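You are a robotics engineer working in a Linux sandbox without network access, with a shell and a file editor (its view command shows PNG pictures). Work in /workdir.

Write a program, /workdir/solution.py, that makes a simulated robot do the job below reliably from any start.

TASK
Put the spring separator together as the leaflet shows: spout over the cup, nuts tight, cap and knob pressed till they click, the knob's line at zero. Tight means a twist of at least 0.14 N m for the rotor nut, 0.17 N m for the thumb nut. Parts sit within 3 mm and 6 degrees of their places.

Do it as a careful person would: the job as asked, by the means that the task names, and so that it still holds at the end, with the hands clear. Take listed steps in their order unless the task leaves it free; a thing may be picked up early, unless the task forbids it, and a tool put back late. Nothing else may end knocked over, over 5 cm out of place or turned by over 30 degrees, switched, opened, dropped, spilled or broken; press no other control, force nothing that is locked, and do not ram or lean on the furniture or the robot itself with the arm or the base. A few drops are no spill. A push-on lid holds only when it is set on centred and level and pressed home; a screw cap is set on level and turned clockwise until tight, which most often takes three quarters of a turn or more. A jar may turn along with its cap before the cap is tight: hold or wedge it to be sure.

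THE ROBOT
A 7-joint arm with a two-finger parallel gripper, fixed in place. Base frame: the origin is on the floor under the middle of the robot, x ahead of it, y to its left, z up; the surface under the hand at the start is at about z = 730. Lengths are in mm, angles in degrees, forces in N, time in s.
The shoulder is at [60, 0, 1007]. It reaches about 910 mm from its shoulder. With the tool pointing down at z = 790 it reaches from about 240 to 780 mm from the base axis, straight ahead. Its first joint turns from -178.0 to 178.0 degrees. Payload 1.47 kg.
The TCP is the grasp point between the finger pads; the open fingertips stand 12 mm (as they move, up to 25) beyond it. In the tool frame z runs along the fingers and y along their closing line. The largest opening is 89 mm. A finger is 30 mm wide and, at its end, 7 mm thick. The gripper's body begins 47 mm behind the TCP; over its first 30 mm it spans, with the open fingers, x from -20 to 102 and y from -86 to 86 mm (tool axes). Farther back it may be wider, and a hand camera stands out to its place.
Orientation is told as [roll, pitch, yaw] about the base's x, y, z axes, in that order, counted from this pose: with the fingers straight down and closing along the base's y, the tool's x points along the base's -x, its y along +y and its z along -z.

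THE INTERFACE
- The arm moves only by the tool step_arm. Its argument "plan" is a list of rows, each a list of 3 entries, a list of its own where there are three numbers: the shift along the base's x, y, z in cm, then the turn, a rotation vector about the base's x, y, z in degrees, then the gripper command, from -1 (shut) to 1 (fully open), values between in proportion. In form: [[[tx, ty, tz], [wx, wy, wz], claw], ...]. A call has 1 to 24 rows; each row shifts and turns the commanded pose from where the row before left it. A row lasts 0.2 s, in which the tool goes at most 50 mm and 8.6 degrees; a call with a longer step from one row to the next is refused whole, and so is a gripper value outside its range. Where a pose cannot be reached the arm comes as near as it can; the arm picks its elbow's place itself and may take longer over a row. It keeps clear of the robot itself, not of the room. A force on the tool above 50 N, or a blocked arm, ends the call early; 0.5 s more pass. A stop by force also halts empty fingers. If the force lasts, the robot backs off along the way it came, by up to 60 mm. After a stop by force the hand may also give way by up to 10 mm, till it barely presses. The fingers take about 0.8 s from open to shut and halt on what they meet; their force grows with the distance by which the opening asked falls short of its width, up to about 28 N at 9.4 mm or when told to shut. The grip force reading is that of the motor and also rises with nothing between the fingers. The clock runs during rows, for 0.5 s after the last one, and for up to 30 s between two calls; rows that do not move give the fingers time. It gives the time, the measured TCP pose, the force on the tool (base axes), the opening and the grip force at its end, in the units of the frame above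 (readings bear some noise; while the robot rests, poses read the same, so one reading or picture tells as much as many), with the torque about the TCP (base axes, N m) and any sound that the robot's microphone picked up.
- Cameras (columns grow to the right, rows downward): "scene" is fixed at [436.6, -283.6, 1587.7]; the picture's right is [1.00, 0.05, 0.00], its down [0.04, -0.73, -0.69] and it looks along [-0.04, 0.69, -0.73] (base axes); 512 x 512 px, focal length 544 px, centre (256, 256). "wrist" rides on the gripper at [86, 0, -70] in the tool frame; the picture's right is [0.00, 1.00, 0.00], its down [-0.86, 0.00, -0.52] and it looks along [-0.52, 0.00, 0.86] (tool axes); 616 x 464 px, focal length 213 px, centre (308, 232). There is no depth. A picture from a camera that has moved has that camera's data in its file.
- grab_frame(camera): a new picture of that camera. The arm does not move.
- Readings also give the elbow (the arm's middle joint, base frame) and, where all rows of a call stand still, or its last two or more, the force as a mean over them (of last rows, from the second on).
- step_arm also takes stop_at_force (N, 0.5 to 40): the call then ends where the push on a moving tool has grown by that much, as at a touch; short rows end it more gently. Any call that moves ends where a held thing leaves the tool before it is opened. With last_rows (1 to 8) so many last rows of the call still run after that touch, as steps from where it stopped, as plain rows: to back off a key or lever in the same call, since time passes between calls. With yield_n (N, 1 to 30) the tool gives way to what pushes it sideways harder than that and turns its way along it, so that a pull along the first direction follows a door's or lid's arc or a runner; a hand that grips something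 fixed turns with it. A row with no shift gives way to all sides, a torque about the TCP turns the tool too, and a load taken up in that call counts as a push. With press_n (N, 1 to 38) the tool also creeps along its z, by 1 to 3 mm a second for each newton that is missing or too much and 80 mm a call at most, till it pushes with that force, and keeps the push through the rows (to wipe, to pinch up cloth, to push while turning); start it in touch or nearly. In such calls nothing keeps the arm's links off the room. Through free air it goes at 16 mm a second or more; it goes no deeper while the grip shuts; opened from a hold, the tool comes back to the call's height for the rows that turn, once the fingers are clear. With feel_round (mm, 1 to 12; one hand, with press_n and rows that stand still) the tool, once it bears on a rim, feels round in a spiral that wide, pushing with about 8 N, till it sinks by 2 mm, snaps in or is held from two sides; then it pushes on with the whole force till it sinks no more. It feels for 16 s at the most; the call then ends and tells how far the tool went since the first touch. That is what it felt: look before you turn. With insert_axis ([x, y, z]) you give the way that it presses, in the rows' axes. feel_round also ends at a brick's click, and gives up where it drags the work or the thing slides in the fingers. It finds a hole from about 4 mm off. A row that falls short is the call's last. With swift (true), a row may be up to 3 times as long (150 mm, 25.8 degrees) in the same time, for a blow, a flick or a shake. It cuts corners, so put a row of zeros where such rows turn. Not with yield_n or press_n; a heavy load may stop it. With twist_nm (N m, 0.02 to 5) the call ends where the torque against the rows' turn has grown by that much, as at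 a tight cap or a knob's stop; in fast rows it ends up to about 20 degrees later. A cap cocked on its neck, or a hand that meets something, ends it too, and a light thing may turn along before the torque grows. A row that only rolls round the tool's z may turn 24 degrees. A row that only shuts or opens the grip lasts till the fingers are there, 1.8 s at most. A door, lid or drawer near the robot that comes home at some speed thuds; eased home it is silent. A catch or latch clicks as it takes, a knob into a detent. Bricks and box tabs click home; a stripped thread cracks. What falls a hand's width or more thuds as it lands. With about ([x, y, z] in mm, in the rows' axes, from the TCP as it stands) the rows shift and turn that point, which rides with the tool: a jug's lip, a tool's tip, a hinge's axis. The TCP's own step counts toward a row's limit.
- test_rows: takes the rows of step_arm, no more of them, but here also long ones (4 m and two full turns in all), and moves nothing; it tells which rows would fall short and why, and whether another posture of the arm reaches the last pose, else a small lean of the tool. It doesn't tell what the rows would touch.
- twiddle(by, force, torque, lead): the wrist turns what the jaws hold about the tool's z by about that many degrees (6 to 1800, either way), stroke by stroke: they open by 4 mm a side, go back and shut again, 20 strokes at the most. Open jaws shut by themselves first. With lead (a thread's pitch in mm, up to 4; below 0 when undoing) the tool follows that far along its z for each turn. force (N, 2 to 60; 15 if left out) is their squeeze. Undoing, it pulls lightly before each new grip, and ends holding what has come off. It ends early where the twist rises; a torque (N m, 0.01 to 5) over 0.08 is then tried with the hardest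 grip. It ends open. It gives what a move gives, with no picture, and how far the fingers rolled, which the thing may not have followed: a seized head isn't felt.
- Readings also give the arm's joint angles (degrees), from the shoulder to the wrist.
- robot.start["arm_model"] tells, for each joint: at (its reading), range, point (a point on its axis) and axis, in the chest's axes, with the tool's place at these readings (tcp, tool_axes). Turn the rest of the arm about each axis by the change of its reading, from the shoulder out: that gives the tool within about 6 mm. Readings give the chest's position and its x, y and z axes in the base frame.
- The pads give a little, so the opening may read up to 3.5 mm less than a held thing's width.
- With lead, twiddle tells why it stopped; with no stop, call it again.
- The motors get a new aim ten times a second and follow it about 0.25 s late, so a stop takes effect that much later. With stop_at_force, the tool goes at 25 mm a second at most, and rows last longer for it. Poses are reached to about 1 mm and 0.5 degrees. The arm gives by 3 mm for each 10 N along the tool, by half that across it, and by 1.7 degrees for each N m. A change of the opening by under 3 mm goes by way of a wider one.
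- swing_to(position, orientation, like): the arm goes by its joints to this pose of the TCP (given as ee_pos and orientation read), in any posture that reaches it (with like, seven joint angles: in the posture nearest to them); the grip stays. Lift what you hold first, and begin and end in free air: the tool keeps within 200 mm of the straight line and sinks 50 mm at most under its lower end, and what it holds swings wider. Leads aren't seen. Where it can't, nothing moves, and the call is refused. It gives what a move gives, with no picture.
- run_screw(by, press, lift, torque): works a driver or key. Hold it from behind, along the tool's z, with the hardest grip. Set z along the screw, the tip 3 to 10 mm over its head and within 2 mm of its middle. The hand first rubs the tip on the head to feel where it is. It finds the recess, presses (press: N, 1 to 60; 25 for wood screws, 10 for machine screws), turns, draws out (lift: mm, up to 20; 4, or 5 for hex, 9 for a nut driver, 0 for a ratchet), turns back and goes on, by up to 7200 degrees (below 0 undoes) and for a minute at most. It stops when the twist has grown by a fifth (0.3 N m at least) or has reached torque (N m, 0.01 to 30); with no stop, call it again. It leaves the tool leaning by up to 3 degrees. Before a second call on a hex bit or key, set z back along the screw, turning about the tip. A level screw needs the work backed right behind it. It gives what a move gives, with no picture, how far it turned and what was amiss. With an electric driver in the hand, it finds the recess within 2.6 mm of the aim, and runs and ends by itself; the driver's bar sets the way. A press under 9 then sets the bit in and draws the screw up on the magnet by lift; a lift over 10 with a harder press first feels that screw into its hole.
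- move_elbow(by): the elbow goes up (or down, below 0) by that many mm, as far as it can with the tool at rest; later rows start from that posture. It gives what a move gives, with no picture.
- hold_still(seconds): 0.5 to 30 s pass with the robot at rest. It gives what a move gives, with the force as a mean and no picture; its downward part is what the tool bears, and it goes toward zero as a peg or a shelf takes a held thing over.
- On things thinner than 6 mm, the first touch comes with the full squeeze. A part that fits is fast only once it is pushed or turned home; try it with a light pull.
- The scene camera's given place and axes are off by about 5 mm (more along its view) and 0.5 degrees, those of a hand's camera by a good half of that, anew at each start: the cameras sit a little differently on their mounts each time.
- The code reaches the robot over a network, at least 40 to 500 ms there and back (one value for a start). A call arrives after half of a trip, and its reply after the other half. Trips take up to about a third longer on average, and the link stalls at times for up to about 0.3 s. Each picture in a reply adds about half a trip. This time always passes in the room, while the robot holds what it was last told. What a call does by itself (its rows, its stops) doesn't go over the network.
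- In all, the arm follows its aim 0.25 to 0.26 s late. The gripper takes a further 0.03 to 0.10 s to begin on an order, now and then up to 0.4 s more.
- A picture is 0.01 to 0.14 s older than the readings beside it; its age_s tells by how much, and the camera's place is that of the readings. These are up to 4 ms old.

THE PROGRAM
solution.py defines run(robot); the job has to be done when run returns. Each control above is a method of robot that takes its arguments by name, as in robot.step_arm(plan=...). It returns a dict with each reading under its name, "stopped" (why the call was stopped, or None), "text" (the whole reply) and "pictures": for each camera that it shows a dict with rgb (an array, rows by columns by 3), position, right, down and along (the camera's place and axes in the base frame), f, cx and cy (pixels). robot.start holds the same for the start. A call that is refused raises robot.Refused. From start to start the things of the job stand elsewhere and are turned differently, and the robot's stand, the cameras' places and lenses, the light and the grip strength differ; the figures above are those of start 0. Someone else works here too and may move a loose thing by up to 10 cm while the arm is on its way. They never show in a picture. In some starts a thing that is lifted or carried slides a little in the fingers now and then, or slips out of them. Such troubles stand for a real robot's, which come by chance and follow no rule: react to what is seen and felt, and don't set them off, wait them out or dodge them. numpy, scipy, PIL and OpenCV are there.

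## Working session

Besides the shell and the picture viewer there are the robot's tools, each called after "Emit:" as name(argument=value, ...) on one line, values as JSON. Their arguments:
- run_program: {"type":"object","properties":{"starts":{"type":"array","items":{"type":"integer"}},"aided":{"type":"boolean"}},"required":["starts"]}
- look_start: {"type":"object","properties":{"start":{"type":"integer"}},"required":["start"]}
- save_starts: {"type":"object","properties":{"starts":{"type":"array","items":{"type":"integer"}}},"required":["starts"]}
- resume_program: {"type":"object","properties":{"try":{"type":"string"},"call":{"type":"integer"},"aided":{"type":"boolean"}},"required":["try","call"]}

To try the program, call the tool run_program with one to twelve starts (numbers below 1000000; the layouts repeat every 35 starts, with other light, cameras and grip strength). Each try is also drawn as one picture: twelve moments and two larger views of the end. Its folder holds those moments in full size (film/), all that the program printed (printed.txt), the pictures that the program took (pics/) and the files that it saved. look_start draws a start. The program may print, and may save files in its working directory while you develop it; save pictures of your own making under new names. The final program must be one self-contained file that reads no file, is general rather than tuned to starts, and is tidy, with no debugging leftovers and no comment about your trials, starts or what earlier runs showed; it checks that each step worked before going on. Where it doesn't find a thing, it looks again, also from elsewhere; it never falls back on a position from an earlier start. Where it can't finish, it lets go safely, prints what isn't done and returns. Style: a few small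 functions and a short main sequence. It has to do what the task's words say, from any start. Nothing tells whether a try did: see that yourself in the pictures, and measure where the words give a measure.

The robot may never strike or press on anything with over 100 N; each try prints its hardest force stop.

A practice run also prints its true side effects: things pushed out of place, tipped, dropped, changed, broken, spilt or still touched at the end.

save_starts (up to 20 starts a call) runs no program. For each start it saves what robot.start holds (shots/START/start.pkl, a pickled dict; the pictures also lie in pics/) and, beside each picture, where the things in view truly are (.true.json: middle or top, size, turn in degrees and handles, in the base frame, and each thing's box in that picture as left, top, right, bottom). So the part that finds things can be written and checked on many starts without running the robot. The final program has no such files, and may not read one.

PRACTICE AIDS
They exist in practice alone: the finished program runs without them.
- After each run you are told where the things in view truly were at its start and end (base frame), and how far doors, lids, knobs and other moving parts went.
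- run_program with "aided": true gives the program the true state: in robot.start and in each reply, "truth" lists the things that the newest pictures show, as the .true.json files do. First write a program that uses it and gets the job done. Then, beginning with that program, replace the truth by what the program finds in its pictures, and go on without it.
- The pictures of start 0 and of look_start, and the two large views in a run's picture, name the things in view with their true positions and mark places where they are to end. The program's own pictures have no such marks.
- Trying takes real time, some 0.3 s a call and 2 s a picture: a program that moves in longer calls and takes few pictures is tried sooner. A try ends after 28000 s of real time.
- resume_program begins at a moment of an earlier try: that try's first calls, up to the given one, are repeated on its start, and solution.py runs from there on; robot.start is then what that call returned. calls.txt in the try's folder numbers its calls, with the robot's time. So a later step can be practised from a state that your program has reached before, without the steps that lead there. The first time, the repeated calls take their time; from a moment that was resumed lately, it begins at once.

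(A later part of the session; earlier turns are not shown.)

Emit:
run_program(starts=[35,36,37,38,39,40,41,42,43,44,46,64])

```text
start 35: the program ran to its end; ended at 1155 s after 581 calls; force stops 0; side effects: none; picture: runs/020_start35/film.png
truly, at the start (base frame, mm): spacer ring middle [138.0, 445.0, 735.0], turned -168.0 degrees; rotor middle [237.0, 615.0, 743.0], turned -148.0 degrees; rotor paddle middle [323.0, 230.0, 749.0], turned 50.0 degrees; rotor paddle middle [347.0, 209.0, 749.0], turned 50.0 degrees; rotor paddle middle [372.0, 188.0, 749.0], turned 50.0 degrees; rotor paddle middle [396.0, 168.0, 749.0], turned 50.0 degrees; liner ring middle [92.0, 677.0, 750.0], turned 150.0 degrees; catch cup middle [393.0, 306.0, 750.0], turned 94.0 degrees; separator drum middle [188.0, 799.0, 774.0], turned -128.0 degrees; drum lid middle [661.0, 378.0, 744.0], turned 177.0 degrees; hopper middle [584.0, 257.0, 756.0], turned -43.0 degrees; rotor nut middle [31.0, 562.0, 741.0], turned -153.0 degrees; thumb nut middle [487.0, 368.0, 738.0], turned 100.0 degrees; thumb nut middle [507.0, 425.0, 738.0], turned 177.0 degrees; hopper cap middle [483.0, 217.0, 742.0], turned 30.0 degrees; speed knob middle [529.0, 318.0, 738.0], turned -46.0 degrees
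truly, at the end (base frame, mm): rotor middle [403.0, 524.0, 806.0], turned -136.0 degrees; rotor paddle middle [382.0, 545.0, 812.0], turned 133.0 degrees; rotor paddle middle [381.0, 502.0, 812.0], turned 45.0 degrees; liner ring middle [403.0, 523.0, 800.0], turned 151.0 degrees; catch cup middle [331.0, 451.0, 766.0], turned 109.0 degrees; separator drum middle [387.0, 508.0, 824.0], turned -45.0 degrees; drum lid middle [402.0, 523.0, 877.0], turned 135.0 degrees; hopper middle [403.0, 522.0, 904.0], turned -14.0 degrees; thumb nut middle [451.0, 475.0, 882.0], turned 120.0 degrees; thumb nut middle [355.0, 571.0, 882.0], turned -172.0 degrees; hopper cap middle [402.0, 522.0, 937.0], turned 58.0 degrees; speed knob middle [372.0, 407.0, 755.0], turned -45.0 degrees; separator base middle [377.0, 498.0, 808.0], turned -45.0 degrees; paddle rest middle [359.0, 199.0, 736.0], turned -40.0 degrees
the separator is together

start 36: the program ran to its end; ended at 1732 s after 835 calls; force stops 0; side effects: none; picture: runs/020_start36/film.png
truly, at the start (base frame, mm): spacer ring middle [237.0, 549.0, 735.0], turned -21.0 degrees; rotor middle [220.0, 770.0, 743.0], turned 20.0 degrees; rotor paddle middle [325.0, 284.0, 749.0], turned 27.0 degrees; rotor paddle middle [339.0, 255.0, 749.0], turned 27.0 degrees; rotor paddle middle [354.0, 227.0, 749.0], turned 27.0 degrees; rotor paddle middle [369.0, 198.0, 749.0], turned 27.0 degrees; liner ring middle [100.0, 622.0, 750.0], turned 27.0 degrees; catch cup middle [460.0, 292.0, 750.0], turned -123.0 degrees; separator drum middle [350.0, 706.0, 774.0], turned 135.0 degrees; drum lid middle [681.0, 392.0, 744.0], turned -36.0 degrees; hopper middle [623.0, 240.0, 756.0], turned -48.0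 degrees; rotor nut middle [215.0, 498.0, 741.0], turned 88.0 degrees; thumb nut middle [539.0, 358.0, 738.0], turned -33.0 degrees; thumb nut middle [592.0, 317.0, 738.0], turned 23.0 degrees; hopper cap middle [513.0, 232.0, 742.0], turned -35.0 degrees; speed knob middle [472.0, 81.0, 738.0], turned -68.0 degrees
truly, at the end (base frame, mm): rotor middle [438.0, 488.0, 806.0], turned 44.0 degrees; rotor paddle middle [416.0, 467.0, 812.0], turned 45.0 degrees; rotor paddle middle [417.0, 510.0, 812.0], turned 134.0 degrees; liner ring middle [437.0, 488.0, 800.0], turned 28.0 degrees; catch cup middle [366.0, 415.0, 766.0], turned -107.0 degrees; separator drum middle [422.0, 471.0, 824.0], turned -44.0 degrees; drum lid middle [437.0, 488.0, 877.0], turned -45.0 degrees; hopper middle [437.0, 488.0, 904.0], turned -33.0 degrees; thumb nut middle [486.0, 440.0, 882.0], turned -9.0 degrees; thumb nut middle [390.0, 536.0, 882.0], turned -6.0 degrees; hopper cap middle [438.0, 488.0, 937.0], turned -20.0 degrees; speed knob middle [407.0, 372.0, 755.0], turned -45.0 degrees; separator base middle [413.0, 462.0, 808.0], turned -45.0 degrees; paddle rest middle [347.0, 242.0, 736.0], turned -63.0 degrees
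rotor nut: it is not where it was
paddle: the arm was stopped on its way (stopped in row 3: the held thing left the tool; the commanded pose is now the measured one)
paddle: the arm was stopped on its way (stopped in row 15: the held thing left the tool; the commanded pose is now the measured one)
paddle: the arm was stopped on its way (stopped in row 1: the held thing left the tool; the commanded pose is now the measured one)
drum: the arm was stopped on its way (stopped in row 10: the held thing left the tool; the commanded pose is now the measured one)
the separator is together

start 37: the program ran to its end; ended at 1595 s after 790 calls; force stops 0; side effects: none; picture: runs/020_start37/film.png
truly, at the start (base frame, mm): spacer ring middle [309.0, 622.0, 735.0], turned -44.0 degrees; rotor middle [330.0, 429.0, 743.0], turned -138.0 degrees; rotor paddle middle [394.0, 360.0, 749.0], turned 27.0 degrees; rotor paddle middle [408.0, 332.0, 749.0], turned 27.0 degrees; rotor paddle middle [423.0, 303.0, 749.0], turned 27.0 degrees; rotor paddle middle [437.0, 275.0, 749.0], turned 27.0 degrees; liner ring middle [118.0, 704.0, 750.0], turned 87.0 degrees; catch cup middle [464.0, 398.0, 750.0], turned -44.0 degrees; separator drum middle [342.0, 759.0, 774.0], turned -60.0 degrees; drum lid middle [678.0, 514.0, 744.0], turned -26.0 degrees; hopper middle [625.0, 378.0, 756.0], turned -42.0 degrees; rotor nut middle [182.0, 563.0, 741.0], turned 63.0 degrees; thumb nut middle [515.0, 436.0, 738.0], turned -25.0 degrees; thumb nut middle [555.0, 414.0, 738.0], turned -33.0 degrees; hopper cap middle [526.0, 325.0, 742.0], turned -34.0 degrees; speed knob middle [589.0, 281.0, 738.0], turned 169.0 degrees
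truly, at the end (base frame, mm): rotor middle [473.0, 594.0, 806.0], turned -135.0 degrees; rotor paddle middle [452.0, 571.0, 812.0], turned 45.0 degrees; liner ring middle [474.0, 593.0, 800.0], turned 88.0 degrees; catch cup middle [402.0, 522.0, 766.0], turned -44.0 degrees; separator drum middle [458.0, 578.0, 824.0], turned -45.0 degrees; drum lid middle [473.0, 594.0, 877.0], turned -45.0 degrees; hopper middle [473.0, 594.0, 904.0], turned -10.0 degrees; thumb nut middle [522.0, 546.0, 882.0], turned -103.0 degrees; thumb nut middle [425.0, 642.0, 882.0], turned -11.0 degrees; hopper cap middle [473.0, 594.0, 937.0], turned 1.0 degrees; speed knob middle [442.0, 478.0, 755.0], turned -46.0 degrees; separator base middle [448.0, 569.0, 808.0], turned -45.0 degrees; paddle rest middle [416.0, 317.0, 736.0], turned -62.0 degrees
lid: it is not where it was
the separator is together

start 38: the program ran to its end; ended at 1210 s after 591 calls; force stops 0; side effects: none; picture: runs/020_start38/film.png
truly, at the start (base frame, mm): spacer ring middle [330.0, 357.0, 735.0], turned -27.0 degrees; rotor middle [342.0, 212.0, 743.0], turned 9.0 degrees; rotor paddle middle [461.0, 35.0, 749.0], turned 41.0 degrees; rotor paddle middle [482.0, 11.0, 749.0], turned 41.0 degrees; rotor paddle middle [503.0, -13.0, 749.0], turned 41.0 degrees; rotor paddle middle [524.0, -37.0, 749.0], turned 41.0 degrees; liner ring middle [220.0, 632.0, 750.0], turned 55.0 degrees; catch cup middle [448.0, 119.0, 750.0], turned -39.0 degrees; separator drum middle [349.0, 508.0, 774.0], turned 45.0 degrees; drum lid middle [749.0, 238.0, 744.0], turned -45.0 degrees; hopper middle [691.0, 88.0, 756.0], turned -51.0 degrees; rotor nut middle [127.0, 363.0, 741.0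], turned -139.0 degrees; thumb nut middle [642.0, 218.0, 738.0], turned -153.0 degrees; thumb nut middle [576.0, 191.0, 738.0], turned -31.0 degrees; hopper cap middle [581.0, 80.0, 742.0], turned -40.0 degrees; speed knob middle [614.0, 5.0, 738.0], turned -10.0 degrees
truly, at the end (base frame, mm): rotor middle [509.0, 347.0, 806.0], turned -45.0 degrees; rotor paddle middle [487.0, 325.0, 812.0], turned 45.0 degrees; rotor paddle middle [531.0, 368.0, 812.0], turned 45.0 degrees; rotor paddle middle [531.0, 325.0, 812.0], turned -46.0 degrees; rotor paddle middle [488.0, 368.0, 812.0], turned 135.0 degrees; liner ring middle [508.0, 347.0, 800.0], turned -102.0 degrees; catch cup middle [437.0, 274.0, 766.0], turned -23.0 degrees; separator drum middle [425.0, 412.0, 823.0], turned -21.0 degrees; drum lid middle [749.0, 238.0, 744.0], turned -45.0 degrees; hopper middle [691.0, 88.0, 756.0], turned -51.0 degrees; rotor nut middle [509.0, 347.0, 830.0], turned -167.0 degrees; thumb nut middle [642.0, 218.0, 738.0], turned -153.0 degrees; thumb nut middle [576.0, 191.0, 738.0], turned -31.0 degrees; hopper cap middle [581.0, 80.0, 742.0], turned -40.0 degrees; speed knob middle [478.0, 231.0, 755.0], turned -44.0 degrees; separator base middle [483.0, 321.0, 808.0], turned -45.0 degrees
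drum: it touched something on its way down
drum: the fingers missed it
drum: it does not sit right
drum: the fingers missed it
drum: it does not sit right
drum: the fingers missed it
not done: fit the drum, fit the lid, fit the thumb nut, fit the thumb nut, tighten the thumb nut, tighten the thumb nut, tighten the thumb nut, fit the hopper, fit the cap

start 39: the program ran to its end; ended at 1482 s after 758 calls; force stops 0; side effects: none; picture: runs/020_start39/film.png
truly, at the start (base frame, mm): spacer ring middle [207.0, 380.0, 735.0], turned 0.0 degrees; rotor middle [173.0, 598.0, 743.0], turned -33.0 degrees; rotor paddle middle [272.0, 325.0, 749.0], turned 47.0 degrees; rotor paddle middle [296.0, 303.0, 749.0], turned 47.0 degrees; rotor paddle middle [319.0, 281.0, 749.0], turned 47.0 degrees; rotor paddle middle [343.0, 260.0, 749.0], turned 47.0 degrees; liner ring middle [89.0, 708.0, 750.0], turned 104.0 degrees; catch cup middle [416.0, 336.0, 750.0], turned -55.0 degrees; separator drum middle [260.0, 756.0, 774.0], turned 57.0 degrees; drum lid middle [579.0, 470.0, 744.0], turned -128.0 degrees; hopper middle [393.0, 205.0, 756.0], turned -155.0 degrees; rotor nut middle [64.0, 525.0, 741.0], turned -170.0 degrees; thumb nut middle [455.0, 406.0, 738.0], turned 141.0 degrees; thumb nut middle [474.0, 368.0, 738.0], turned -45.0 degrees; hopper cap middle [494.0, 307.0, 742.0], turned -46.0 degrees; speed knob middle [439.0, 271.0, 738.0], turned -67.0 degrees
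truly, at the end (base frame, mm): spacer ring middle [207.0, 380.0, 735.0], turned 0.0 degrees; rotor middle [173.0, 598.0, 743.0], turned -33.0 degrees; rotor paddle middle [272.0, 325.0, 749.0], turned 47.0 degrees; rotor paddle middle [296.0, 303.0, 749.0], turned 47.0 degrees; rotor paddle middle [319.0, 281.0, 749.0], turned 47.0 degrees; rotor paddle middle [343.0, 260.0, 749.0], turned 47.0 degrees; liner ring middle [89.0, 708.0, 750.0], turned 104.0 degrees; catch cup middle [414.0, 329.0, 750.0], turned -45.0 degrees; separator drum middle [260.0, 756.0, 774.0], turned 57.0 degrees; drum lid middle [579.0, 470.0, 744.0], turned -128.0 degrees; hopper middle [393.0, 205.0, 756.0], turned -155.0 degrees; rotor nut middle [64.0, 525.0, 741.0], turned -170.0 degrees; thumb nut middle [455.0, 406.0, 738.0], turned 141.0 degrees; thumb nut middle [474.0, 368.0, 738.0], turned -45.0 degrees; hopper cap middle [494.0, 307.0, 742.0], turned -46.0 degrees; speed knob middle [336.0, 443.0, 755.0], turned -47.0 degrees
knob: it touched something on its way down
cup: it does not go in
cup: it does not go in
cup: it does not go in
cup: it does not go in
cup: it does not go in
cup: it does not go in
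not done: fit the cup, fit the spacer, fit the rotor, fit the rotor nut, tighten the rotor nut, fit the paddle, fit the paddle, fit the paddle, fit the paddle, fit the liner, fit the drum, fit the lid, fit the thumb nut, fit the thumb nut, tighten the thumb nut, tighten the thumb nut, tighten the thumb nut, fit the hopper, fit the cap

start 40: the program ran to its end; ended at 1242 s after 681 calls; force stops 0; side effects: none; picture: runs/020_start40/film.png
truly, at the start (base frame, mm): spacer ring middle [238.0, 477.0, 735.0], turned -179.0 degrees; rotor middle [287.0, 586.0, 743.0], turned 155.0 degrees; rotor paddle middle [482.0, 268.0, 749.0], turned 23.0 degrees; rotor paddle middle [494.0, 239.0, 749.0], turned 23.0 degrees; rotor paddle middle [507.0, 209.0, 749.0], turned 23.0 degrees; rotor paddle middle [520.0, 180.0, 749.0], turned 23.0 degrees; liner ring middle [197.0, 700.0, 750.0], turned -58.0 degrees; catch cup middle [390.0, 368.0, 750.0], turned 16.0 degrees; separator drum middle [393.0, 737.0, 774.0], turned -94.0 degrees; drum lid middle [728.0, 457.0, 744.0], turned -11.0 degrees; hopper middle [698.0, 284.0, 756.0], turned -135.0 degrees; rotor nut middle [88.0, 643.0, 741.0], turned -145.0 degrees; thumb nut middle [497.0, 376.0, 738.0], turned -38.0 degrees; thumb nut middle [572.0, 431.0, 738.0], turned -46.0 degrees; hopper cap middle [557.0, 320.0, 742.0], turned -47.0 degrees; speed knob middle [603.0, 279.0, 738.0], turned 36.0 degrees
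truly, at the end (base frame, mm): rotor middle [509.0, 559.0, 806.0], turned 135.0 degrees; rotor paddle middle [487.0, 538.0, 812.0], turned 45.0 degrees; liner ring middle [508.0, 558.0, 800.0], turned -57.0 degrees; catch cup middle [437.0, 486.0, 766.0], turned 16.0 degrees; separator drum middle [494.0, 543.0, 824.0], turned -44.0 degrees; drum lid middle [509.0, 559.0, 877.0], turned -45.0 degrees; hopper middle [509.0, 559.0, 904.0], turned -120.0 degrees; thumb nut middle [557.0, 511.0, 882.0], turned -93.0 degrees; thumb nut middle [461.0, 607.0, 882.0], turned -59.0 degrees; hopper cap middle [509.0, 559.0, 937.0], turned -32.0 degrees; speed knob middle [478.0, 443.0, 755.0], turned -45.0 degrees; separator base middle [483.0, 533.0, 808.0], turned -45.0 degrees; paddle rest middle [500.0, 226.0, 736.0], turned -66.0 degrees
the separator is together

start 41: the program ran to its end; ended at 1237 s after 632 calls; force stops 0; side effects: none; picture: runs/020_start41/film.png
truly, at the start (base frame, mm): spacer ring middle [247.0, 365.0, 735.0], turned 147.0 degrees; rotor middle [236.0, 541.0, 743.0], turned -8.0 degrees; rotor paddle middle [346.0, 245.0, 749.0], turned 38.0 degrees; rotor paddle middle [366.0, 220.0, 749.0], turned 38.0 degrees; rotor paddle middle [386.0, 195.0, 749.0], turned 38.0 degrees; rotor paddle middle [406.0, 170.0, 749.0], turned 38.0 degrees; liner ring middle [67.0, 585.0, 750.0], turned -158.0 degrees; catch cup middle [433.0, 299.0, 750.0], turned -45.0 degrees; separator drum middle [338.0, 685.0, 774.0], turned -176.0 degrees; drum lid middle [634.0, 383.0, 744.0], turned -32.0 degrees; hopper middle [598.0, 200.0, 756.0], turned -41.0 degrees; rotor nut middle [140.0, 495.0, 741.0], turned -21.0 degrees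; thumb nut middle [495.0, 360.0, 738.0], turned 105.0 degrees; thumb nut middle [548.0, 312.0, 738.0], turned 131.0 degrees; hopper cap middle [514.0, 246.0, 742.0], turned -131.0 degrees; speed knob middle [472.0, 105.0, 738.0], turned -37.0 degrees
truly, at the end (base frame, mm): rotor middle [438.0, 488.0, 806.0], turned -45.0 degrees; rotor paddle middle [417.0, 467.0, 812.0], turned 45.0 degrees; liner ring middle [438.0, 487.0, 800.0], turned -157.0 degrees; catch cup middle [366.0, 416.0, 766.0], turned -45.0 degrees; separator drum middle [423.0, 472.0, 824.0], turned -46.0 degrees; drum lid middle [438.0, 488.0, 877.0], turned -45.0 degrees; hopper middle [438.0, 487.0, 904.0], turned -11.0 degrees; rotor nut middle [438.0, 488.0, 830.0], turned -20.0 degrees; thumb nut middle [486.0, 440.0, 882.0], turned 112.0 degrees; thumb nut middle [390.0, 536.0, 882.0], turned 123.0 degrees; hopper cap middle [438.0, 487.0, 936.0], turned -116.0 degrees; speed knob middle [407.0, 372.0, 755.0], turned -45.0 degrees; separator base middle [413.0, 463.0, 808.0], turned -45.0 degrees; paddle rest middle [376.0, 208.0, 736.0], turned -52.0 degrees
spacer: it is not where it was
the separator is together

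start 42: the program ran to its end; ended at 1192 s after 633 calls; force stops 0; side effects: none; picture: runs/020_start42/film.png
truly, at the start (base frame, mm): spacer ring middle [203.0, 412.0, 735.0], turned -2.0 degrees; rotor middle [258.0, 623.0, 743.0], turned -29.0 degrees; rotor paddle middle [288.0, 349.0, 749.0], turned 44.0 degrees; rotor paddle middle [311.0, 326.0, 749.0], turned 44.0 degrees; rotor paddle middle [333.0, 303.0, 749.0], turned 44.0 degrees; rotor paddle middle [355.0, 280.0, 749.0], turned 44.0 degrees; liner ring middle [64.0, 633.0, 750.0], turned 49.0 degrees; catch cup middle [409.0, 337.0, 750.0], turned -35.0 degrees; separator drum middle [177.0, 761.0, 774.0], turned 160.0 degrees; drum lid middle [619.0, 397.0, 744.0], turned -37.0 degrees; hopper middle [430.0, 136.0, 756.0], turned 57.0 degrees; rotor nut middle [112.0, 487.0, 741.0], turned -13.0 degrees; thumb nut middle [460.0, 400.0, 738.0], turned -58.0 degrees; thumb nut middle [474.0, 299.0, 738.0], turned -31.0 degrees; hopper cap middle [390.0, 222.0, 742.0], turned 145.0 degrees; speed knob middle [534.0, 222.0, 738.0], turned -86.0 degrees
truly, at the end (base frame, mm): rotor middle [403.0, 523.0, 806.0], turned 45.0 degrees; rotor paddle middle [425.0, 502.0, 812.0], turned -45.0 degrees; liner ring middle [404.0, 523.0, 800.0], turned 49.0 degrees; catch cup middle [331.0, 451.0, 766.0], turned -20.0 degrees; separator drum middle [388.0, 508.0, 824.0], turned -45.0 degrees; drum lid middle [402.0, 523.0, 877.0], turned -45.0 degrees; hopper middle [402.0, 523.0, 904.0], turned 102.0 degrees; rotor nut middle [403.0, 523.0, 830.0], turned 17.0 degrees; thumb nut middle [451.0, 475.0, 882.0], turned -47.0 degrees; thumb nut middle [355.0, 571.0, 882.0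], turned -29.0 degrees; hopper cap middle [401.0, 523.0, 937.0], turned 174.0 degrees; speed knob middle [372.0, 407.0, 755.0], turned -44.0 degrees; separator base middle [377.0, 498.0, 808.0], turned -45.0 degrees; paddle rest middle [323.0, 313.0, 736.0], turned -46.0 degrees; separator leaflet middle [497.0, 777.0, 863.0], turned -46.0 degrees
rotor: the arm was stopped on its way (stopped in row 8: the held thing left the tool; the commanded pose is now the measured one)
the separator is together

start 43: the program ran to its end; ended at 1094 s after 589 calls; force stops 0; side effects: none; picture: runs/020_start43/film.png
truly, at the start (base frame, mm): spacer ring middle [96.0, 564.0, 735.0], turned -15.0 degrees; rotor middle [201.0, 664.0, 743.0], turned -50.0 degrees; rotor paddle middle [200.0, 355.0, 749.0], turned 49.0 degrees; rotor paddle middle [225.0, 334.0, 749.0], turned 49.0 degrees; rotor paddle middle [249.0, 313.0, 749.0], turned 49.0 degrees; rotor paddle middle [273.0, 292.0, 749.0], turned 49.0 degrees; liner ring middle [-6.0, 646.0, 750.0], turned -42.0 degrees; catch cup middle [295.0, 358.0, 750.0], turned -132.0 degrees; separator drum middle [272.0, 776.0, 774.0], turned 40.0 degrees; drum lid middle [614.0, 450.0, 744.0], turned -54.0 degrees; hopper middle [536.0, 276.0, 756.0], turned -41.0 degrees; rotor nut middle [92.0, 484.0, 741.0], turned 111.0 degrees; thumb nut middle [479.0, 500.0, 738.0], turned -52.0 degrees; thumb nut middle [489.0, 432.0, 738.0], turned 101.0 degrees; hopper cap middle [360.0, 301.0, 742.0], turned -50.0 degrees; speed knob middle [468.0, 213.0, 738.0], turned 132.0 degrees
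truly, at the end (base frame, mm): rotor middle [368.0, 559.0, 806.0], turned 45.0 degrees; rotor paddle middle [346.0, 537.0, 812.0], turned 45.0 degrees; liner ring middle [367.0, 558.0, 800.0], turned -56.0 degrees; catch cup middle [295.0, 487.0, 766.0], turned -142.0 degrees; separator drum middle [351.0, 542.0, 824.0], turned -45.0 degrees; drum lid middle [367.0, 558.0, 877.0], turned -45.0 degrees; hopper middle [367.0, 558.0, 904.0], turned -11.0 degrees; thumb nut middle [416.0, 511.0, 882.0], turned -101.0 degrees; thumb nut middle [320.0, 607.0, 882.0], turned 85.0 degrees; hopper cap middle [367.0, 558.0, 936.0], turned -35.0 degrees; speed knob middle [336.0, 443.0, 755.0], turned -45.0 degrees; separator base middle [342.0, 533.0, 808.0], turned -45.0 degrees; paddle rest middle [237.0, 323.0, 736.0], turned -41.0 degrees
the separator is together

start 44: the program ran to its end; ended at 1406 s after 763 calls; force stops 0; side effects: none; picture: runs/020_start44/film.png
truly, at the start (base frame, mm): spacer ring middle [212.0, 427.0, 735.0], turned 146.0 degrees; rotor middle [150.0, 641.0, 743.0], turned 129.0 degrees; rotor paddle middle [355.0, 289.0, 749.0], turned 29.0 degrees; rotor paddle middle [371.0, 261.0, 749.0], turned 29.0 degrees; rotor paddle middle [386.0, 233.0, 749.0], turned 29.0 degrees; rotor paddle middle [402.0, 205.0, 749.0], turned 29.0 degrees; liner ring middle [-14.0, 689.0, 750.0], turned -68.0 degrees; catch cup middle [328.0, 379.0, 750.0], turned -49.0 degrees; separator drum middle [235.0, 807.0, 774.0], turned -4.0 degrees; drum lid middle [533.0, 506.0, 744.0], turned -30.0 degrees; hopper middle [497.0, 356.0, 756.0], turned -57.0 degrees; rotor nut middle [85.0, 527.0, 741.0], turned -63.0 degrees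; thumb nut middle [391.0, 473.0, 738.0], turned -109.0 degrees; thumb nut middle [461.0, 431.0, 738.0], turned -40.0 degrees; hopper cap middle [397.0, 338.0, 742.0], turned 46.0 degrees; speed knob middle [463.0, 264.0, 738.0], turned 10.0 degrees
truly, at the end (base frame, mm): rotor middle [332.0, 594.0, 806.0], turned 135.0 degrees; liner ring middle [332.0, 593.0, 800.0], turned -82.0 degrees; catch cup middle [260.0, 521.0, 766.0], turned -49.0 degrees; separator drum middle [315.0, 578.0, 824.0], turned -45.0 degrees; drum lid middle [331.0, 593.0, 877.0], turned -45.0 degrees; hopper middle [332.0, 593.0, 904.0], turned -42.0 degrees; thumb nut middle [380.0, 545.0, 882.0], turned -134.0 degrees; thumb nut middle [284.0, 642.0, 882.0], turned -72.0 degrees; hopper cap middle [332.0, 594.0, 937.0], turned 61.0 degrees; speed knob middle [301.0, 478.0, 755.0], turned -44.0 degrees; separator base middle [307.0, 568.0, 808.0], turned -45.0 degrees; paddle rest middle [376.0, 252.0, 736.0], turned -62.0 degrees
paddle: it does not go in
the separator is together

start 46: the program ran to its end; ended at 1273 s after 703 calls; force stops 0; side effects: none; picture: runs/020_start46/film.png
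truly, at the start (base frame, mm): spacer ring middle [266.0, 459.0, 735.0], turned -59.0 degrees; rotor middle [367.0, 375.0, 743.0], turned 122.0 degrees; rotor paddle middle [447.0, 281.0, 749.0], turned 35.0 degrees; rotor paddle middle [465.0, 254.0, 749.0], turned 35.0 degrees; rotor paddle middle [483.0, 228.0, 749.0], turned 35.0 degrees; rotor paddle middle [501.0, 201.0, 749.0], turned 35.0 degrees; liner ring middle [296.0, 571.0, 750.0], turned 54.0 degrees; catch cup middle [533.0, 317.0, 750.0], turned 149.0 degrees; separator drum middle [373.0, 754.0, 774.0], turned 177.0 degrees; drum lid middle [773.0, 388.0, 744.0], turned -75.0 degrees; hopper middle [725.0, 240.0, 756.0], turned -27.0 degrees; rotor nut middle [202.0, 542.0, 741.0], turned -125.0 degrees; thumb nut middle [601.0, 340.0, 738.0], turned 81.0 degrees; thumb nut middle [668.0, 461.0, 738.0], turned -47.0 degrees; hopper cap middle [619.0, 251.0, 742.0], turned -45.0 degrees; speed knob middle [541.0, 173.0, 738.0], turned -29.0 degrees
truly, at the end (base frame, mm): rotor middle [543.0, 524.0, 806.0], turned 136.0 degrees; liner ring middle [543.0, 523.0, 800.0], turned 71.0 degrees; catch cup middle [472.0, 451.0, 766.0], turned 165.0 degrees; separator drum middle [528.0, 508.0, 824.0], turned -45.0 degrees; drum lid middle [542.0, 524.0, 877.0], turned -45.0 degrees; hopper middle [542.0, 525.0, 904.0], turned 3.0 degrees; thumb nut middle [591.0, 476.0, 882.0], turned 103.0 degrees; thumb nut middle [494.0, 571.0, 882.0], turned -122.0 degrees; hopper cap middle [542.0, 524.0, 937.0], turned -29.0 degrees; speed knob middle [513.0, 407.0, 755.0], turned -44.0 degrees; separator base middle [518.0, 498.0, 808.0], turned -44.0 degrees; paddle rest middle [476.0, 239.0, 736.0],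 turned -56.0 degrees
the separator is together

start 64: the program ran to its end; ended at 1104 s after 601 calls; force stops 0; side effects: none; picture: runs/020_start64/film.png
truly, at the start (base frame, mm): spacer ring middle [217.0, 455.0, 735.0], turned 163.0 degrees; rotor middle [172.0, 593.0, 743.0], turned -39.0 degrees; rotor paddle middle [252.0, 368.0, 749.0], turned 28.0 degrees; rotor paddle middle [267.0, 340.0, 749.0], turned 28.0 degrees; rotor paddle middle [282.0, 311.0, 749.0], turned 28.0 degrees; rotor paddle middle [297.0, 283.0, 749.0], turned 28.0 degrees; liner ring middle [22.0, 643.0, 750.0], turned -180.0 degrees; catch cup middle [377.0, 347.0, 750.0], turned 45.0 degrees; separator drum middle [235.0, 753.0, 774.0], turned 37.0 degrees; drum lid middle [586.0, 442.0, 744.0], turned -6.0 degrees; hopper middle [357.0, 235.0, 756.0], turned 171.0 degrees; rotor nut middle [133.0, 449.0, 741.0], turned -65.0 degrees; thumb nut middle [418.0, 418.0, 738.0], turned -66.0 degrees; thumb nut middle [477.0, 348.0, 738.0], turned 52.0 degrees; hopper cap middle [443.0, 294.0, 742.0], turned -48.0 degrees; speed knob middle [464.0, 219.0, 738.0], turned 35.0 degrees
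truly, at the end (base frame, mm): rotor middle [367.0, 559.0, 806.0], turned -45.0 degrees; liner ring middle [368.0, 559.0, 800.0], turned 165.0 degrees; catch cup middle [295.0, 486.0, 766.0], turned 71.0 degrees; separator drum middle [352.0, 543.0, 824.0], turned -44.0 degrees; drum lid middle [367.0, 558.0, 877.0], turned -45.0 degrees; hopper middle [367.0, 558.0, 904.0], turned -174.0 degrees; thumb nut middle [319.0, 607.0, 882.0], turned -89.0 degrees; thumb nut middle [416.0, 511.0, 882.0], turned 78.0 degrees; hopper cap middle [367.0, 558.0, 936.0], turned -33.0 degrees; speed knob middle [336.0, 443.0, 755.0], turned -43.0 degrees; separator base middle [342.0, 533.0, 808.0], turned -45.0 degrees; paddle rest middle [274.0, 326.0, 736.0], turned -62.0 degrees
the separator is together
```

```bash
cd /workdir; cp -r src src_020; grep "^calib" runs/020_start39/dbg.txt; grep -v "^identify" runs/020_start39/dbg.txt | awk '/CHECKPOINT 0/{p=1} p' | grep -v "^   #\|^there" | sed 's/, /,/g; s/lowered/L/' | cut -c1-110 | head -75 | tr '\n' '|'; echo; grep -h "^calib" runs/019*/dbg.txt runs/020*/dbg.txt | sed 's/, /,/g'
```

```text
calib [367.39, 558.89, 730.0] -44.97 0.47 [2.38, -0.39, -9.92] [-0.01, 0.25, 0.01]
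CHECKPOINT 0 call 30 t 62.7|PLAN knob 0.0 0.0 105.0 -1.05 2.0|see knob [-0.04,0.29] 1.36 0.66 0.62 84|see knob [-0.05,0.01] 1.39 0.6 0.62 84|gap 24.4 24.2|turned 0.9 0.59|slide [-0.17,-0.02] 0.56 52|turned 0.51 0.56|base [-0.14,0.04] 0.09 0.53 262|TROUBLE it touched something on its way down|base [-0.24,0.01] 0.06 0.49 349|base [-0.24,0.01] 0.06 0.49 349|EXAMINE knob 78 [0.71,0.71,0.0,336.34,-0.71,0.71,0.0,442.9,0.0,0.0,1.0,746.7,0.0,0.0,0.0,1.0]|mark [np.float64(0.3019990622997284),np.float64(0.22124844789505005)]|RECOGNISED knob [325.34,430.47,758.61] 91.36 16.38 0.52 0.97|PLAN turn knob 91.36 91.36 0.0 0.0 8.25 129.94 24.17 [266.68,398.27,742.43]|gap 24.6 24.17|EXAMINE knob 111 [-0.2,0.05,0.98,266.68,0.97,-0.15,0.2,398.27,0.16,0.99,-0.02,742.43,0.0,0.0,0.0,1.0]|mark [np.float64(0.4863099157810211),np.float64(0.10111558437347412)]|RECOGNISED knob [275.61,401.8,742.19] 89.92 0.08 0.55 0.99|PLAN turn knob 89.92 0.0 32.0 57.92 -48.08 -51.68 24.17 [275.0,400.0,730.0]|gap 24.4 24.17|EXAMINE knob 142 [-0.07,-1.0,0.0,275.0,1.0,-0.07,-0.0,400.0,0.0,-0.0,1.0,730.0,0.0,0.0,0.0,1.0]|mark [np.float64(1.1182204484939575),np.float64(0.46337205171585083)]|RECOGNISED knob [275.15,399.04,738.5] 0.0 0.0 0.61 0.97|PLAN knob 0.0 0.0 60.0 91.72 -43.0|see knob [0.17,-0.23] 1.95 0.58 0.61 84|see knob [-0.2,0.5] -1.6 0.6 0.61 84|gap 24.5 24.2|turned 0.6 0.59|slide [-0.09,0.07] 0.59 52|turned -0.12 0.59|base [0.02,-0.08] -0.07 0.5 321|slide [0.07,-0.04] 0.6 52|turned 0.3 0.6|base [0.03,-0.1] -0.33 0.42 197|L 1.65 [0.92,-0.36]|SEATED knob [-0.32,0.12,0.08] -1.13 0.35 0.47 0.61 84|CHECKPOINT 1 call 164 t 394.5|PLAN cup 0.0 0.0 45.0 1.63 -4.16|see cup [-0.14,0.18] 0.0 0.5 0.47 152|see cup [-0.22,0.18] 0.0 0.54 0.47 154|gap 54.3 54|slide [0.26,-0.07] 0.63 116|base [-0.32,-0.15] -0.03 0.54 264|slide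 [0.04,-0.0] 0.66 116|base [-0.29,-0.27] -0.02 0.55 211|L 3.23 [1.13,-0.05]|L 3.73 [0.98,-0.32]|L 4.63 [-0.61,0.13]|L 2.03 [0.95,0.05]|L 4.73 [-0.22,0.6]|L 4.23 [0.06,-0.71]|L 2.13 [0.79,0.37]|L 3.23 [0.85,-0.13]|L 5.03 [-0.94,0.55]|L 4.73 [-0.73,-0.49]|L 3.63 [1.04,-0.01]|L 3.73 [1.55,-0.53]|L 4.93 [-0.93,-0.03]|L 4.03 [1.7,-0.27]|L 3.53 [0.37,0.84]|L 3.63 [0.33,-0.64]|L 5.33 [-1.0,1.04]|L 4.63 [-0.49,-0.86]|L 4.13 [1.18,0.83]|L 3.53 [1.15,-0.42]|L 4.83 [-1.12,0.65]|L 5.33 [-1.24,-0.78]|L 3.63 [0.94,0.63]|L 5.83 [2.36,-0.54]|L 5.73 [-2.52,-0.39]|L 6.13 [2.79,0.01]|L 4.73 [-1.19,0.92]|L 5.13 [-1.25,-1.58]|
calib [544.25,522.88,730.0] -44.98 0.64 [0.07,-0.65,-1.81] [-0.29,0.1,-0.04]
calib [705.34,185.12,730.0] -90.0 0.62 [2.23,-0.77,4.64] [0.32,-0.01,0.0]
calib [331.12,594.13,730.0] -44.93 0.57 [-0.69,-0.44,3.05] [-0.12,0.22,-0.04]
calib [331.88,522.85,730.0] -44.94 0.65 [1.74,-3.95,7.25] [-0.17,-0.27,0.16]
calib [437.5,487.85,730.0] -44.93 0.38 [-0.43,0.63,-1.23] [0.07,0.19,-0.19]
calib [604.7,185.06,730.0] -89.94 0.54 [1.92,-1.04,-1.53] [0.26,0.05,-0.1]
calib [438.49,488.56,730.0] -44.93 0.39 [1.17,-2.03,3.09] [-0.54,-0.07,-0.02]
calib [473.11,452.52,730.0] -44.98 0.59 [-0.51,2.68,3.1] [-0.08,0.1,-0.19]
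calib [508.87,346.39,730.0] -45.02 0.64 [-0.9,-1.2,2.65] [-0.01,0.05,-0.05]
calib [332.04,523.29,730.0] -44.97 0.39 [-2.19,-1.94,-3.9] [-0.15,-0.02,-0.24]
calib [402.75,523.12,730.0] -44.98 0.59 [0.99,-2.08,-1.09] [-0.14,0.05,-0.08]
calib [331.41,593.85,730.0] -44.95 0.65 [-0.7,1.05,-2.95] [0.21,0.19,-0.16]
calib [402.13,523.05,730.0] -45.03 0.58 [-1.16,-2.59,0.58] [0.04,0.02,0.09]
calib [437.42,487.82,730.0] -44.96 0.55 [-4.39,0.3,-1.18] [-0.11,0.25,0.03]
calib [473.36,593.66,730.0] -44.92 0.4 [-0.35,-0.69,-9.17] [-0.1,0.29,0.15]
calib [508.74,346.42,730.0] -44.87 0.41 [1.58,-0.54,-6.27] [-0.05,0.0,-0.02]
calib [367.39,558.89,730.0] -44.97 0.47 [2.38,-0.39,-9.92] [-0.01,0.25,0.01]
calib [508.86,558.82,730.0] -44.94 0.49 [-2.22,-4.07,4.54] [-0.04,-0.06,-0.2]
calib [438.11,487.89,730.0] -45.04 0.45 [1.16,2.0,-0.57] [0.49,0.03,-0.39]
calib [403.51,522.66,730.0] -44.98 0.59 [1.28,-1.59,-6.11] [0.0,-0.17,-0.05]
calib [367.76,558.71,730.0] -44.9 0.63 [1.35,-0.37,-2.47] [0.03,-0.04,-0.13]
calib [331.47,593.9,730.0] -44.99 0.53 [-0.31,0.01,-4.2] [0.24,-0.22,-0.12]
calib [544.63,523.67,730.0] -44.95 0.42 [-1.02,3.43,0.73] [-0.03,0.09,-0.05]
calib [367.49,559.18,730.0] -44.96 0.54 [-0.28,-1.7,0.43] [-0.1,0.06,-0.16]
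```

```bash
cd /workdir; grep -v "^identify\|^there" runs/020_start38/dbg.txt | awk '/CHECKPOINT 11/{p=1} p' | head -60 | sed 's/, /,/g' | cut -c1-210
```

```text
CHECKPOINT 11 call 312 t 622.8
PLAN drum 0.0 -52.3 30.0 7.65 -55.52
   #313 1  t624.5 p[509.2,298.9,867.8] y-179 F[-0.03,-0.05,-0.11] M[0.03,-0.02,0.01] g22.2/0.0 j3=-32 
   #314 move_elbow {'by': 100} t625.9 p[509.2,299.0,867.9] y-179 F[-0.1,0.4,0.9] M[-0.01,0.02,-0.01] g22.2/0.1 j3=-4 out of reach,approached as far as the arm can: row 1
   #315 16  t629.8 p[282.7,537.2,928.8] y-105 F[-0.13,0.55,-0.16] M[0.0,-0.02,0.0] g22.2/0.0 j3=17 
   #316 picture
see drum [0.36,0.19] -0.4 0.14 0.2 359
   #317 18 {'stop_at_force': 5} t634.3 p[282.8,535.5,850.9] y-106 F[-0.15,-0.05,-0.31] M[0.02,-0.01,0.01] g22.2/0.1 j3=16 
   #318 picture
see drum [0.33,0.14] -1.09 0.12 0.2 290
   #319 9 {'stop_at_force': 5} t637.1 p[283.7,538.2,817.9] y-106 F[-0.09,0.06,0.23] M[0.03,-0.02,0.0] g22.2/0.2 j3=16 
   #320 1  t638.4 p[283.6,538.2,817.9] y-106 F[-0.19,0.07,0.38] M[0.04,-0.02,-0.05] g5.3/26.0 j3=16 
gap 5.3 5.6
   #321 picture
refit [-1.5,0.23,-0.29] [-0.05,-0.33,1.19] 0.18 238
   #322 5 {'stop_at_force': 10} t640.3 p[284.3,538.0,829.6] y-106 F[0.07,0.43,-1.25] M[0.03,0.08,0.02] g5.3/25.8 j3=16 
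   #323 move_elbow {'by': 100} t641.5 p[284.3,538.0,829.6] y-106 F[-0.1,0.1,-1.8] M[0.06,0.1,-0.03] g5.3/25.8 j3=16 out of reach,approached as far as the arm can: row 1
   #324 24  t647.1 p[463.8,451.7,1004.8] y-172 F[-4.2,9.1,14.7] M[0.37,0.5,-0.23] g7.4/27.3 j3=1 
   #325 8  t649.4 p[525.5,398.9,1004.7] y166 F[5.6,3.74,11.35] M[0.4,0.08,-0.22] g7.0/27.1 j3=-4 
   #326 picture
slide [-4.13,-1.29] 0.09 241
refit [4.83,-2.47,14.35] [0.84,3.76,0.48] 0.11 253
base [-0.33,0.16] -0.11 0.32 193
   #327 13 {'stop_at_force': 5} t651.1 p[528.0,399.8,1005.5] y166 F[1.2,1.9,2.2] M[0.13,0.0,-0.12] g5.7/26.2 j3=-4 stopped in row 3: FORCE
TROUBLE it touched something on its way down
   #328 15 {'stop_at_force': 10} t654.8 p[527.7,399.2,1066.0] y166 F[0.12,0.07,-1.12] M[-0.01,-0.04,0.02] g2.6/24.0 j3=-4 
   #329 5 {'stop_at_force': 10} t656.5 p[527.6,398.9,1077.9] y166 F[-0.05,-0.06,-1.09] M[0.03,-0.05,-0.03] g2.6/24.1 j3=-4 
   #330 24  t660.3 p[429.4,475.1,1010.3] y-155 F[-2.6,0.7,-0.5] M[-0.08,-0.1,-0.01] g0.2/22.3 j3=6 heard: thud | stopped in row 15: the held thing left the tool; the commanded pose is now the measured one
   #331 22 {'stop_at_force': 3.5} t665.4 p[431.0,473.8,986.6] y-156 F[0.22,-0.19,0.04] M[0.01,-0.01,0.02] g0.2/22.2 j3=6 
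   #332 23 {'stop_at_force': 3.5} t670.7 p[430.3,474.1,963.6] y-156 F[-0.2,0.42,0.1] M[0.02,0.02,0.0] g0.2/21.9 j3=6 
   #333 23 {'stop_at_force': 3.5} t676.0 p[430.4,474.2,938.1] y-155 F[0.29,0.02,0.14] M[-0.01,0.02,0.03] g0.2/21.9 j3=6 
   #334 22 {'stop_at_force': 3.5} t681.0 p[430.8,473.7,913.8] y-155 F[-0.07,0.38,-0.13] M[0.01,0.0,0.01] g0.2/22.2 j3=6 
   #335 22 {'stop_at_force': 3.5} t686.1 p[430.9,473.9,890.6] y-155 F[-0.25,0.08,0.09] M[-0.03,-0.05,0.01] g0.2/22.0 j3=6 
   #336 23 {'stop_at_force': 3.5} t690.4 p[430.8,473.8,874.8] y-155 F[1.1,-0.1,-0.1] M[0.0,0.01,0.0] g0.2/21.5 j3=6 stopped in row 18: FORCE
   #337 1  t691.4 p[432.3,472.8,875.9] y-155 F[0.64,-2.37,1.2] M[0.0,-0.03,-0.05] g7.8/0.1 j3=6 
   #338 9 {'stop_at_force': 5} t693.9 p[429.8,474.4,909.1] y-155 F[0.14,-0.09,-0.27] M[0.0,0.04,0.03] g8.0/0.0 j3=6 
   #339 15  t697.6 p[458.5,307.3,980.6] y-142 F[-0.01,0.17,0.27] M[0.02,-0.01,-0.01] g8.0/0.1 j3=2 
   #340 picture
base [-0.48,0.04] -0.06 0.38 318
base [-0.48,0.04] -0.06 0.38 318
   #341 15  t701.6 p[304.9,158.0,936.8] y-147 F[-0.1,-0.12,0.18] M[0.01,0.0,-0.02] g8.0/0.0 j3=-1 
   #342 picture
   #343 15  t705.5 p[153.4,343.3,936.3] y-105 F[-0.19,0.28,-0.41] M[0.02,0.02,0.04] g8.0/0.1 j3=13 
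   #344 picture
   #345 move_elbow {'by': 100} t706.8 p[153.5,343.3,936.4] y-105 F[0.5,-0.4,-0.1] M[0.0,0.05,-0.01] g8.0/0.2 j3=13 out of reach,approached as far as the arm can: row 1
   #346 15  t710.4 p[299.3,505.5,938.1] y-115 F[-0.17,0.24,0.19] M[0.01,-0.01,-0.01] g8.0/0.1 j3=13 
   #347 picture
   #348 24  t716.2 p[654.2,195.1,937.8] y-162 F[0.1,0.3,-0.5] M[-0.03,0.03,0.03] g8.0/0.1 j3=-9 
   #349 3  t717.5 p[664.6,175.2,937.4] y-164 F[0.32,0.02,0.27] M[-0.02,-0.03,-0.01] g8.0/0.0 j3=-10 
   #350 picture
   #351 15  t721.4 p[498.3,24.1,936.7] y-177 F[-0.01,0.06,0.07] M[0.01,0.02,0.0] g8.0/0.0 j3=-15 
   #352 picture
   #353 24  t730.3 p[513.2,331.4,966.9] y-38 F[0.4,-0.2,-0.7] M[-0.01,0.01,-0.03] g8.0/0.1 j3=-4 
   #354 3  t731.6 p[508.7,346.5,969.0] y-32 F[0.34,0.09,-0.11] M[0.0,-0.03,-0.02] g8.0/0.0 j3=-3 
   #355 3  t732.9 p[508.7,346.5,967.9] y-32 F[-0.1,-0.17,-0.15] M[-0.03,0.02,-0.01] g8.0/0.1 j3=-3 
   #356 3 {'stop_at_force': 5} t734.2 p[508.7,346.5,968.0] y-32 F[-0.09,-0.08,0.0] M[0.02,0.0,0.02] g8.0/0.1 j3=-3 
   #357 picture
   #358 24  t739.9 p[508.4,347.5,967.3] y-138 F[-0.5,-0.6,-0.5] M[0.03,-0.05,-0.04] g8.0/0.1 j3=-17 
   #359 3  t741.2 p[509.4,346.1,967.0] y-142 F[0.13,0.01,-0.03] M[0.0,-0.02,-0.02] g8.0/0.1 j3=-17 
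   #360 3  t742.5 p[509.5,346.1,967.1] y-142 F[-0.01,-0.1,-0.05] M[0.01,-0.01,-0.01] g8.0/0.2 j3=-17 
```

```bash
cd /workdir; grep -v "^identify\|^there" runs/020_start39/dbg.txt | awk '/CHECKPOINT 0/{p=1} p' | head -36 | sed 's/, /,/g' | cut -c1-200; echo ...; awk '/PLAN cup/{p=1} p' runs/020_start39/dbg.txt | grep -v "picture" | head -36 | sed 's/, /,/g' | cut -c1-150; grep "^lowered\|TROUBLE" runs/020_start39/dbg.txt | awk '$1=="TROUBLE"{print ""} $1=="lowered"&&$2<3{printf "%s%s%s ",$2,$3,$4}'
```

```text
CHECKPOINT 0 call 30 t 62.7
PLAN knob 0.0 0.0 105.0 -1.05 2.0
   #31 1  t78.8 p[359.6,206.4,937.2] y-146 F[-0.19,-0.1,-0.18] M[0.01,0.0,-0.01] g35.6/0.0 j3=-28 
   #32 move_elbow {'by': 100} t80.0 p[359.6,206.3,937.1] y-146 F[-1.0,-0.2,0.2] M[-0.01,0.0,0.0] g35.6/0.0 j3=-21 out of reach,approached as far as the arm can: row 1
   #33 15  t83.7 p[438.4,272.8,928.3] y-145 F[0.08,-0.05,-0.15] M[-0.01,0.01,-0.02] g35.6/0.0 j3=-26 
   #34 picture
see knob [-0.04,0.29] 1.36 0.66 0.62 84
   #35 24 {'stop_at_force': 5} t89.6 p[438.6,272.1,810.9] y-144 F[-0.6,0.1,-0.6] M[-0.05,-0.01,0.01] g35.6/0.1 j3=-22 
   #36 8 {'stop_at_force': 5} t92.0 p[438.5,271.7,781.1] y-144 F[0.06,-0.06,-0.02] M[0.01,0.01,0.02] g35.6/0.0 j3=-20 
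   #37 picture
see knob [-0.05,0.01] 1.39 0.6 0.62 84
   #38 7 {'stop_at_force': 5} t94.4 p[438.9,272.3,760.6] y-142 F[0.06,-0.17,-0.02] M[-0.01,0.02,0.0] g35.6/0.2 j3=-21 
   #39 1  t95.8 p[438.9,272.3,760.7] y-142 F[0.19,0.29,0.04] M[0.0,0.02,0.0] g24.4/27.7 j3=-21 
gap 24.4 24.2
   #40 picture
turned 0.9 0.59
   #41 5 {'stop_at_force': 10} t97.9 p[438.5,272.5,772.4] y-142 F[-0.16,0.19,-0.51] M[0.01,0.01,-0.01] g24.4/27.9 j3=-22 
   #42 move_elbow {'by': 100} t99.0 p[438.5,272.5,772.3] y-142 F[-0.6,-1.0,-0.7] M[-0.02,-0.02,-0.01] g24.4/28.1 j3=-22 out of reach,approached as far as the arm can: row 1
   #43 18  t103.4 p[335.5,442.3,851.0] y-121 F[-0.31,0.18,-0.08] M[0.03,-0.02,-0.01] g24.4/27.7 j3=-12 
   #44 picture
slide [-0.17,-0.02] 0.56 52
turned 0.51 0.56
base [-0.14,0.04] 0.09 0.53 262
   #45 14 {'stop_at_force': 5} t106.8 p[335.7,442.1,803.4] y-121 F[0.1,-1.0,-0.9] M[0.02,0.0,-0.03] g0.0/23.5 j3=-13 stopped in row 12: the held thing left the tool; the commanded pose is now the meas
TROUBLE it touched something on its way down
   #46 1  t108.0 p[335.6,442.2,803.5] y-121 F[-0.13,-0.21,-0.21] M[-0.04,-0.03,0.01] g8.2/0.0 j3=-13 
   #47 9 {'stop_at_force': 5} t110.5 p[335.8,442.1,838.5] y-121 F[0.07,-0.03,-0.18] M[0.02,-0.01,0.02] g8.2/0.1 j3=-14 
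   #48 17  t114.7 p[336.1,503.3,980.3] y-118 F[0.07,0.44,0.27] M[-0.02,0.02,-0.01] g8.2/0.0 j3=-11 
   #49 picture
base [-0.24,0.01] 0.06 0.49 349
base [-0.24,0.01] 0.06 0.49 349
   #50 15  t118.8 p[191.3,347.7,936.0] y-111 F[-0.39,-0.52,0.07] M[-0.04,0.02,0.0] g8.2/0.0 j3=-8 
   #51 picture
   #52 15  t123.0 p[30.8,555.7,935.5] y-87 F[-0.3,0.0,-0.26] M[-0.03,0.01,-0.01] g8.2/0.0 j3=4 
   #53 picture
   #54 15  t127.0 p[174.5,712.0,935.9] y-99 F[0.37,0.31,-0.17] M[-0.01,-0.01,-0.01] g8.2/0.2 j3=-2 
...
PLAN cup 0.0 0.0 45.0 1.63 -4.16
   #165 1  t396.3 p[335.6,442.2,807.5] y-166 F[0.09,-0.18,0.01] M[-0.01,-0.03,0.0] g66.7/0.1 j3=-22 
   #166 move_elbow {'by': 100} t397.3 p[335.6,442.2,807.5] y-166 F[-0.2,-0.1,-0.4] M[0.04,0.01,-0.01] g66.7/0.0 j3=-22 out of reach,approached as far 
   #167 18  t401.6 p[416.5,336.5,929.4] y-135 F[0.07,-0.12,0.13] M[0.02,-0.02,-0.03] g66.7/0.1 j3=-26 
see cup [-0.14,0.18] 0.0 0.5 0.47 152
   #169 24 {'stop_at_force': 5} t407.5 p[416.2,336.9,811.5] y-135 F[0.4,-0.1,0.4] M[0.03,-0.01,-0.05] g66.7/0.0 j3=-26 
   #170 4 {'stop_at_force': 5} t409.0 p[416.3,336.5,801.8] y-135 F[0.29,-0.32,-0.12] M[0.01,0.01,-0.01] g66.7/0.1 j3=-25 
see cup [-0.22,0.18] 0.0 0.54 0.47 154
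   #172 8 {'stop_at_force': 5} t411.8 p[415.8,337.0,775.2] y-135 F[0.05,-0.2,0.04] M[0.0,0.0,0.0] g66.7/0.0 j3=-23 
   #173 1  t413.4 p[415.9,337.1,775.6] y-135 F[-0.1,0.15,0.0] M[0.01,-0.01,-0.01] g54.3/28.2 j3=-23 
gap 54.3 54
   #175 5 {'stop_at_force': 10} t415.5 p[415.3,337.1,787.8] y-135 F[-0.21,-0.24,-0.14] M[0.0,0.0,0.05] g54.3/27.9 j3=-24 
   #176 move_elbow {'by': 100} t416.5 p[415.3,337.1,787.8] y-135 F[1.1,0.2,-0.1] M[0.02,0.0,-0.01] g54.3/27.6 j3=-24 out of reach,approached as far as
   #177 18  t420.9 p[295.2,485.4,840.3] y-120 F[-0.06,0.08,-0.3] M[-0.03,-0.01,-0.03] g54.3/27.1 j3=-18 
slide [0.26,-0.07] 0.63 116
base [-0.32,-0.15] -0.03 0.54 264
   #179 10 {'stop_at_force': 5} t424.0 p[294.8,486.3,803.6] y-120 F[0.14,0.01,-0.03] M[0.01,0.03,0.01] g54.3/28.3 j3=-16 
slide [0.04,-0.0] 0.66 116
base [-0.29,-0.27] -0.02 0.55 211
   #181 4 {'stop_at_force': 5} t425.9 p[295.0,485.8,797.8] y-120 F[-0.12,-0.21,-0.22] M[0.0,-0.02,0.0] g54.3/27.3 j3=-16 
   #182 13 {'stop_at_force': 3.5} t428.2 p[295.5,487.0,793.2] y-120 F[0.5,1.7,1.0] M[0.01,0.01,-0.01] g54.3/27.5 j3=-16 stopped in row 7: FORCE
lowered 3.23 [1.13,-0.05]
   #183 5  t429.9 p[295.8,486.1,795.1] y-109 F[0.0,0.05,-0.15] M[0.01,0.01,0.01] g54.3/28.1 j3=-14 
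   #184 11 {'stop_at_force': 3.5} t431.8 p[295.2,487.0,793.7] y-109 F[0.6,1.6,1.3] M[0.09,-0.01,-0.03] g54.3/27.9 j3=-13 stopped in row 5: FORCE
lowered 3.73 [0.98,-0.32]
   #185 6  t433.7 p[294.8,484.9,796.3] y-131 F[1.88,1.46,1.55] M[0.08,-0.11,0.06] g54.3/27.9 j3=-17 
   #186 11 {'stop_at_force': 3.5} t435.4 p[294.8,485.4,794.6] y-131 F[1.3,1.2,1.1] M[0.06,-0.08,-0.01] g54.3/28.6 j3=-17 stopped in row 5: FORCE
lowered 4.63 [-0.61,0.13]
   #187 5  t437.1 p[295.5,485.9,795.9] y-120 F[0.1,0.0,0.06] M[0.02,-0.03,0.02] g54.3/28.3 j3=-14 
   #188 12 {'stop_at_force': 3.5} t439.1 p[295.5,486.8,792.0] y-120 F[0.3,0.4,0.4] M[0.0,-0.03,-0.01] g54.3/28.4 j3=-14 stopped in row 6: FORCE
lowered 2.03 [0.95,0.05]
   #189 5  t440.9 p[295.3,485.4,794.8] y-109 F[-0.07,1.88,1.93] M[0.09,-0.03,0.0] g54.3/27.9 j3=-12 
   #190 10 {'stop_at_force': 3.5} t442.3 p[295.4,485.5,794.7] y-109 F[0.2,2.4,0.6] M[0.01,0.03,0.0] g54.3/28.4 j3=-12 stopped in row 4: FORCE
lowered 4.73 [-0.22,0.6]
   #191 6  t444.3 p[293.8,485.5,796.8] y-130 F[0.31,0.08,0.26] M[0.0,0.01,-0.01] g54.3/27.9 j3=-15 
   #192 12 {'stop_at_force': 3.5} t446.1 p[294.4,486.4,794.2] y-130 F[0.5,0.3,1.4] M[0.02,-0.01,0.01] g54.3/27.4 j3=-15 stopped in row 5: FORCE

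1.65[0.92,-0.36] 2.03[0.95,0.05] 2.13[0.79,0.37] 
2.08[-0.32,0.56] 1.79[1.3,0.08] 1.99[0.58,0.03] 1.79[1.32,-0.28] 1.89[0.65,-0.25] 
1.97[0.3,0.67] 1.76[0.69,-0.11] 2.96[0.74,-0.02] 2.46[0.02,-0.07] 2.96[0.75,0.21] 1.56[-0.08,0.57] 
1.32[0.23,1.38] 1.87[0.53,-0.17] 1.77[1.63,0.35] 1.77[1.35,0.05] 2.57[0.73,0.18] 
1.9[0.35,0.6] 1.56[0.65,-0.04] 2.96[1.05,-0.15] 1.46[0.86,-0.28] 1.46[0.62,0.1] 1.56[1.05,-0.15] 1.56[0.86,-0.28] 2.76[1.54,0.49] 
1.53[0.13,0.97] 1.84[0.81,-0.41] 1.84[1.01,-0.06] 2.04[0.73,-0.13] 1.94[1.25,-0.43] 1.74[1.34,0.32] 
1.68[-0.19,1.07] 
```

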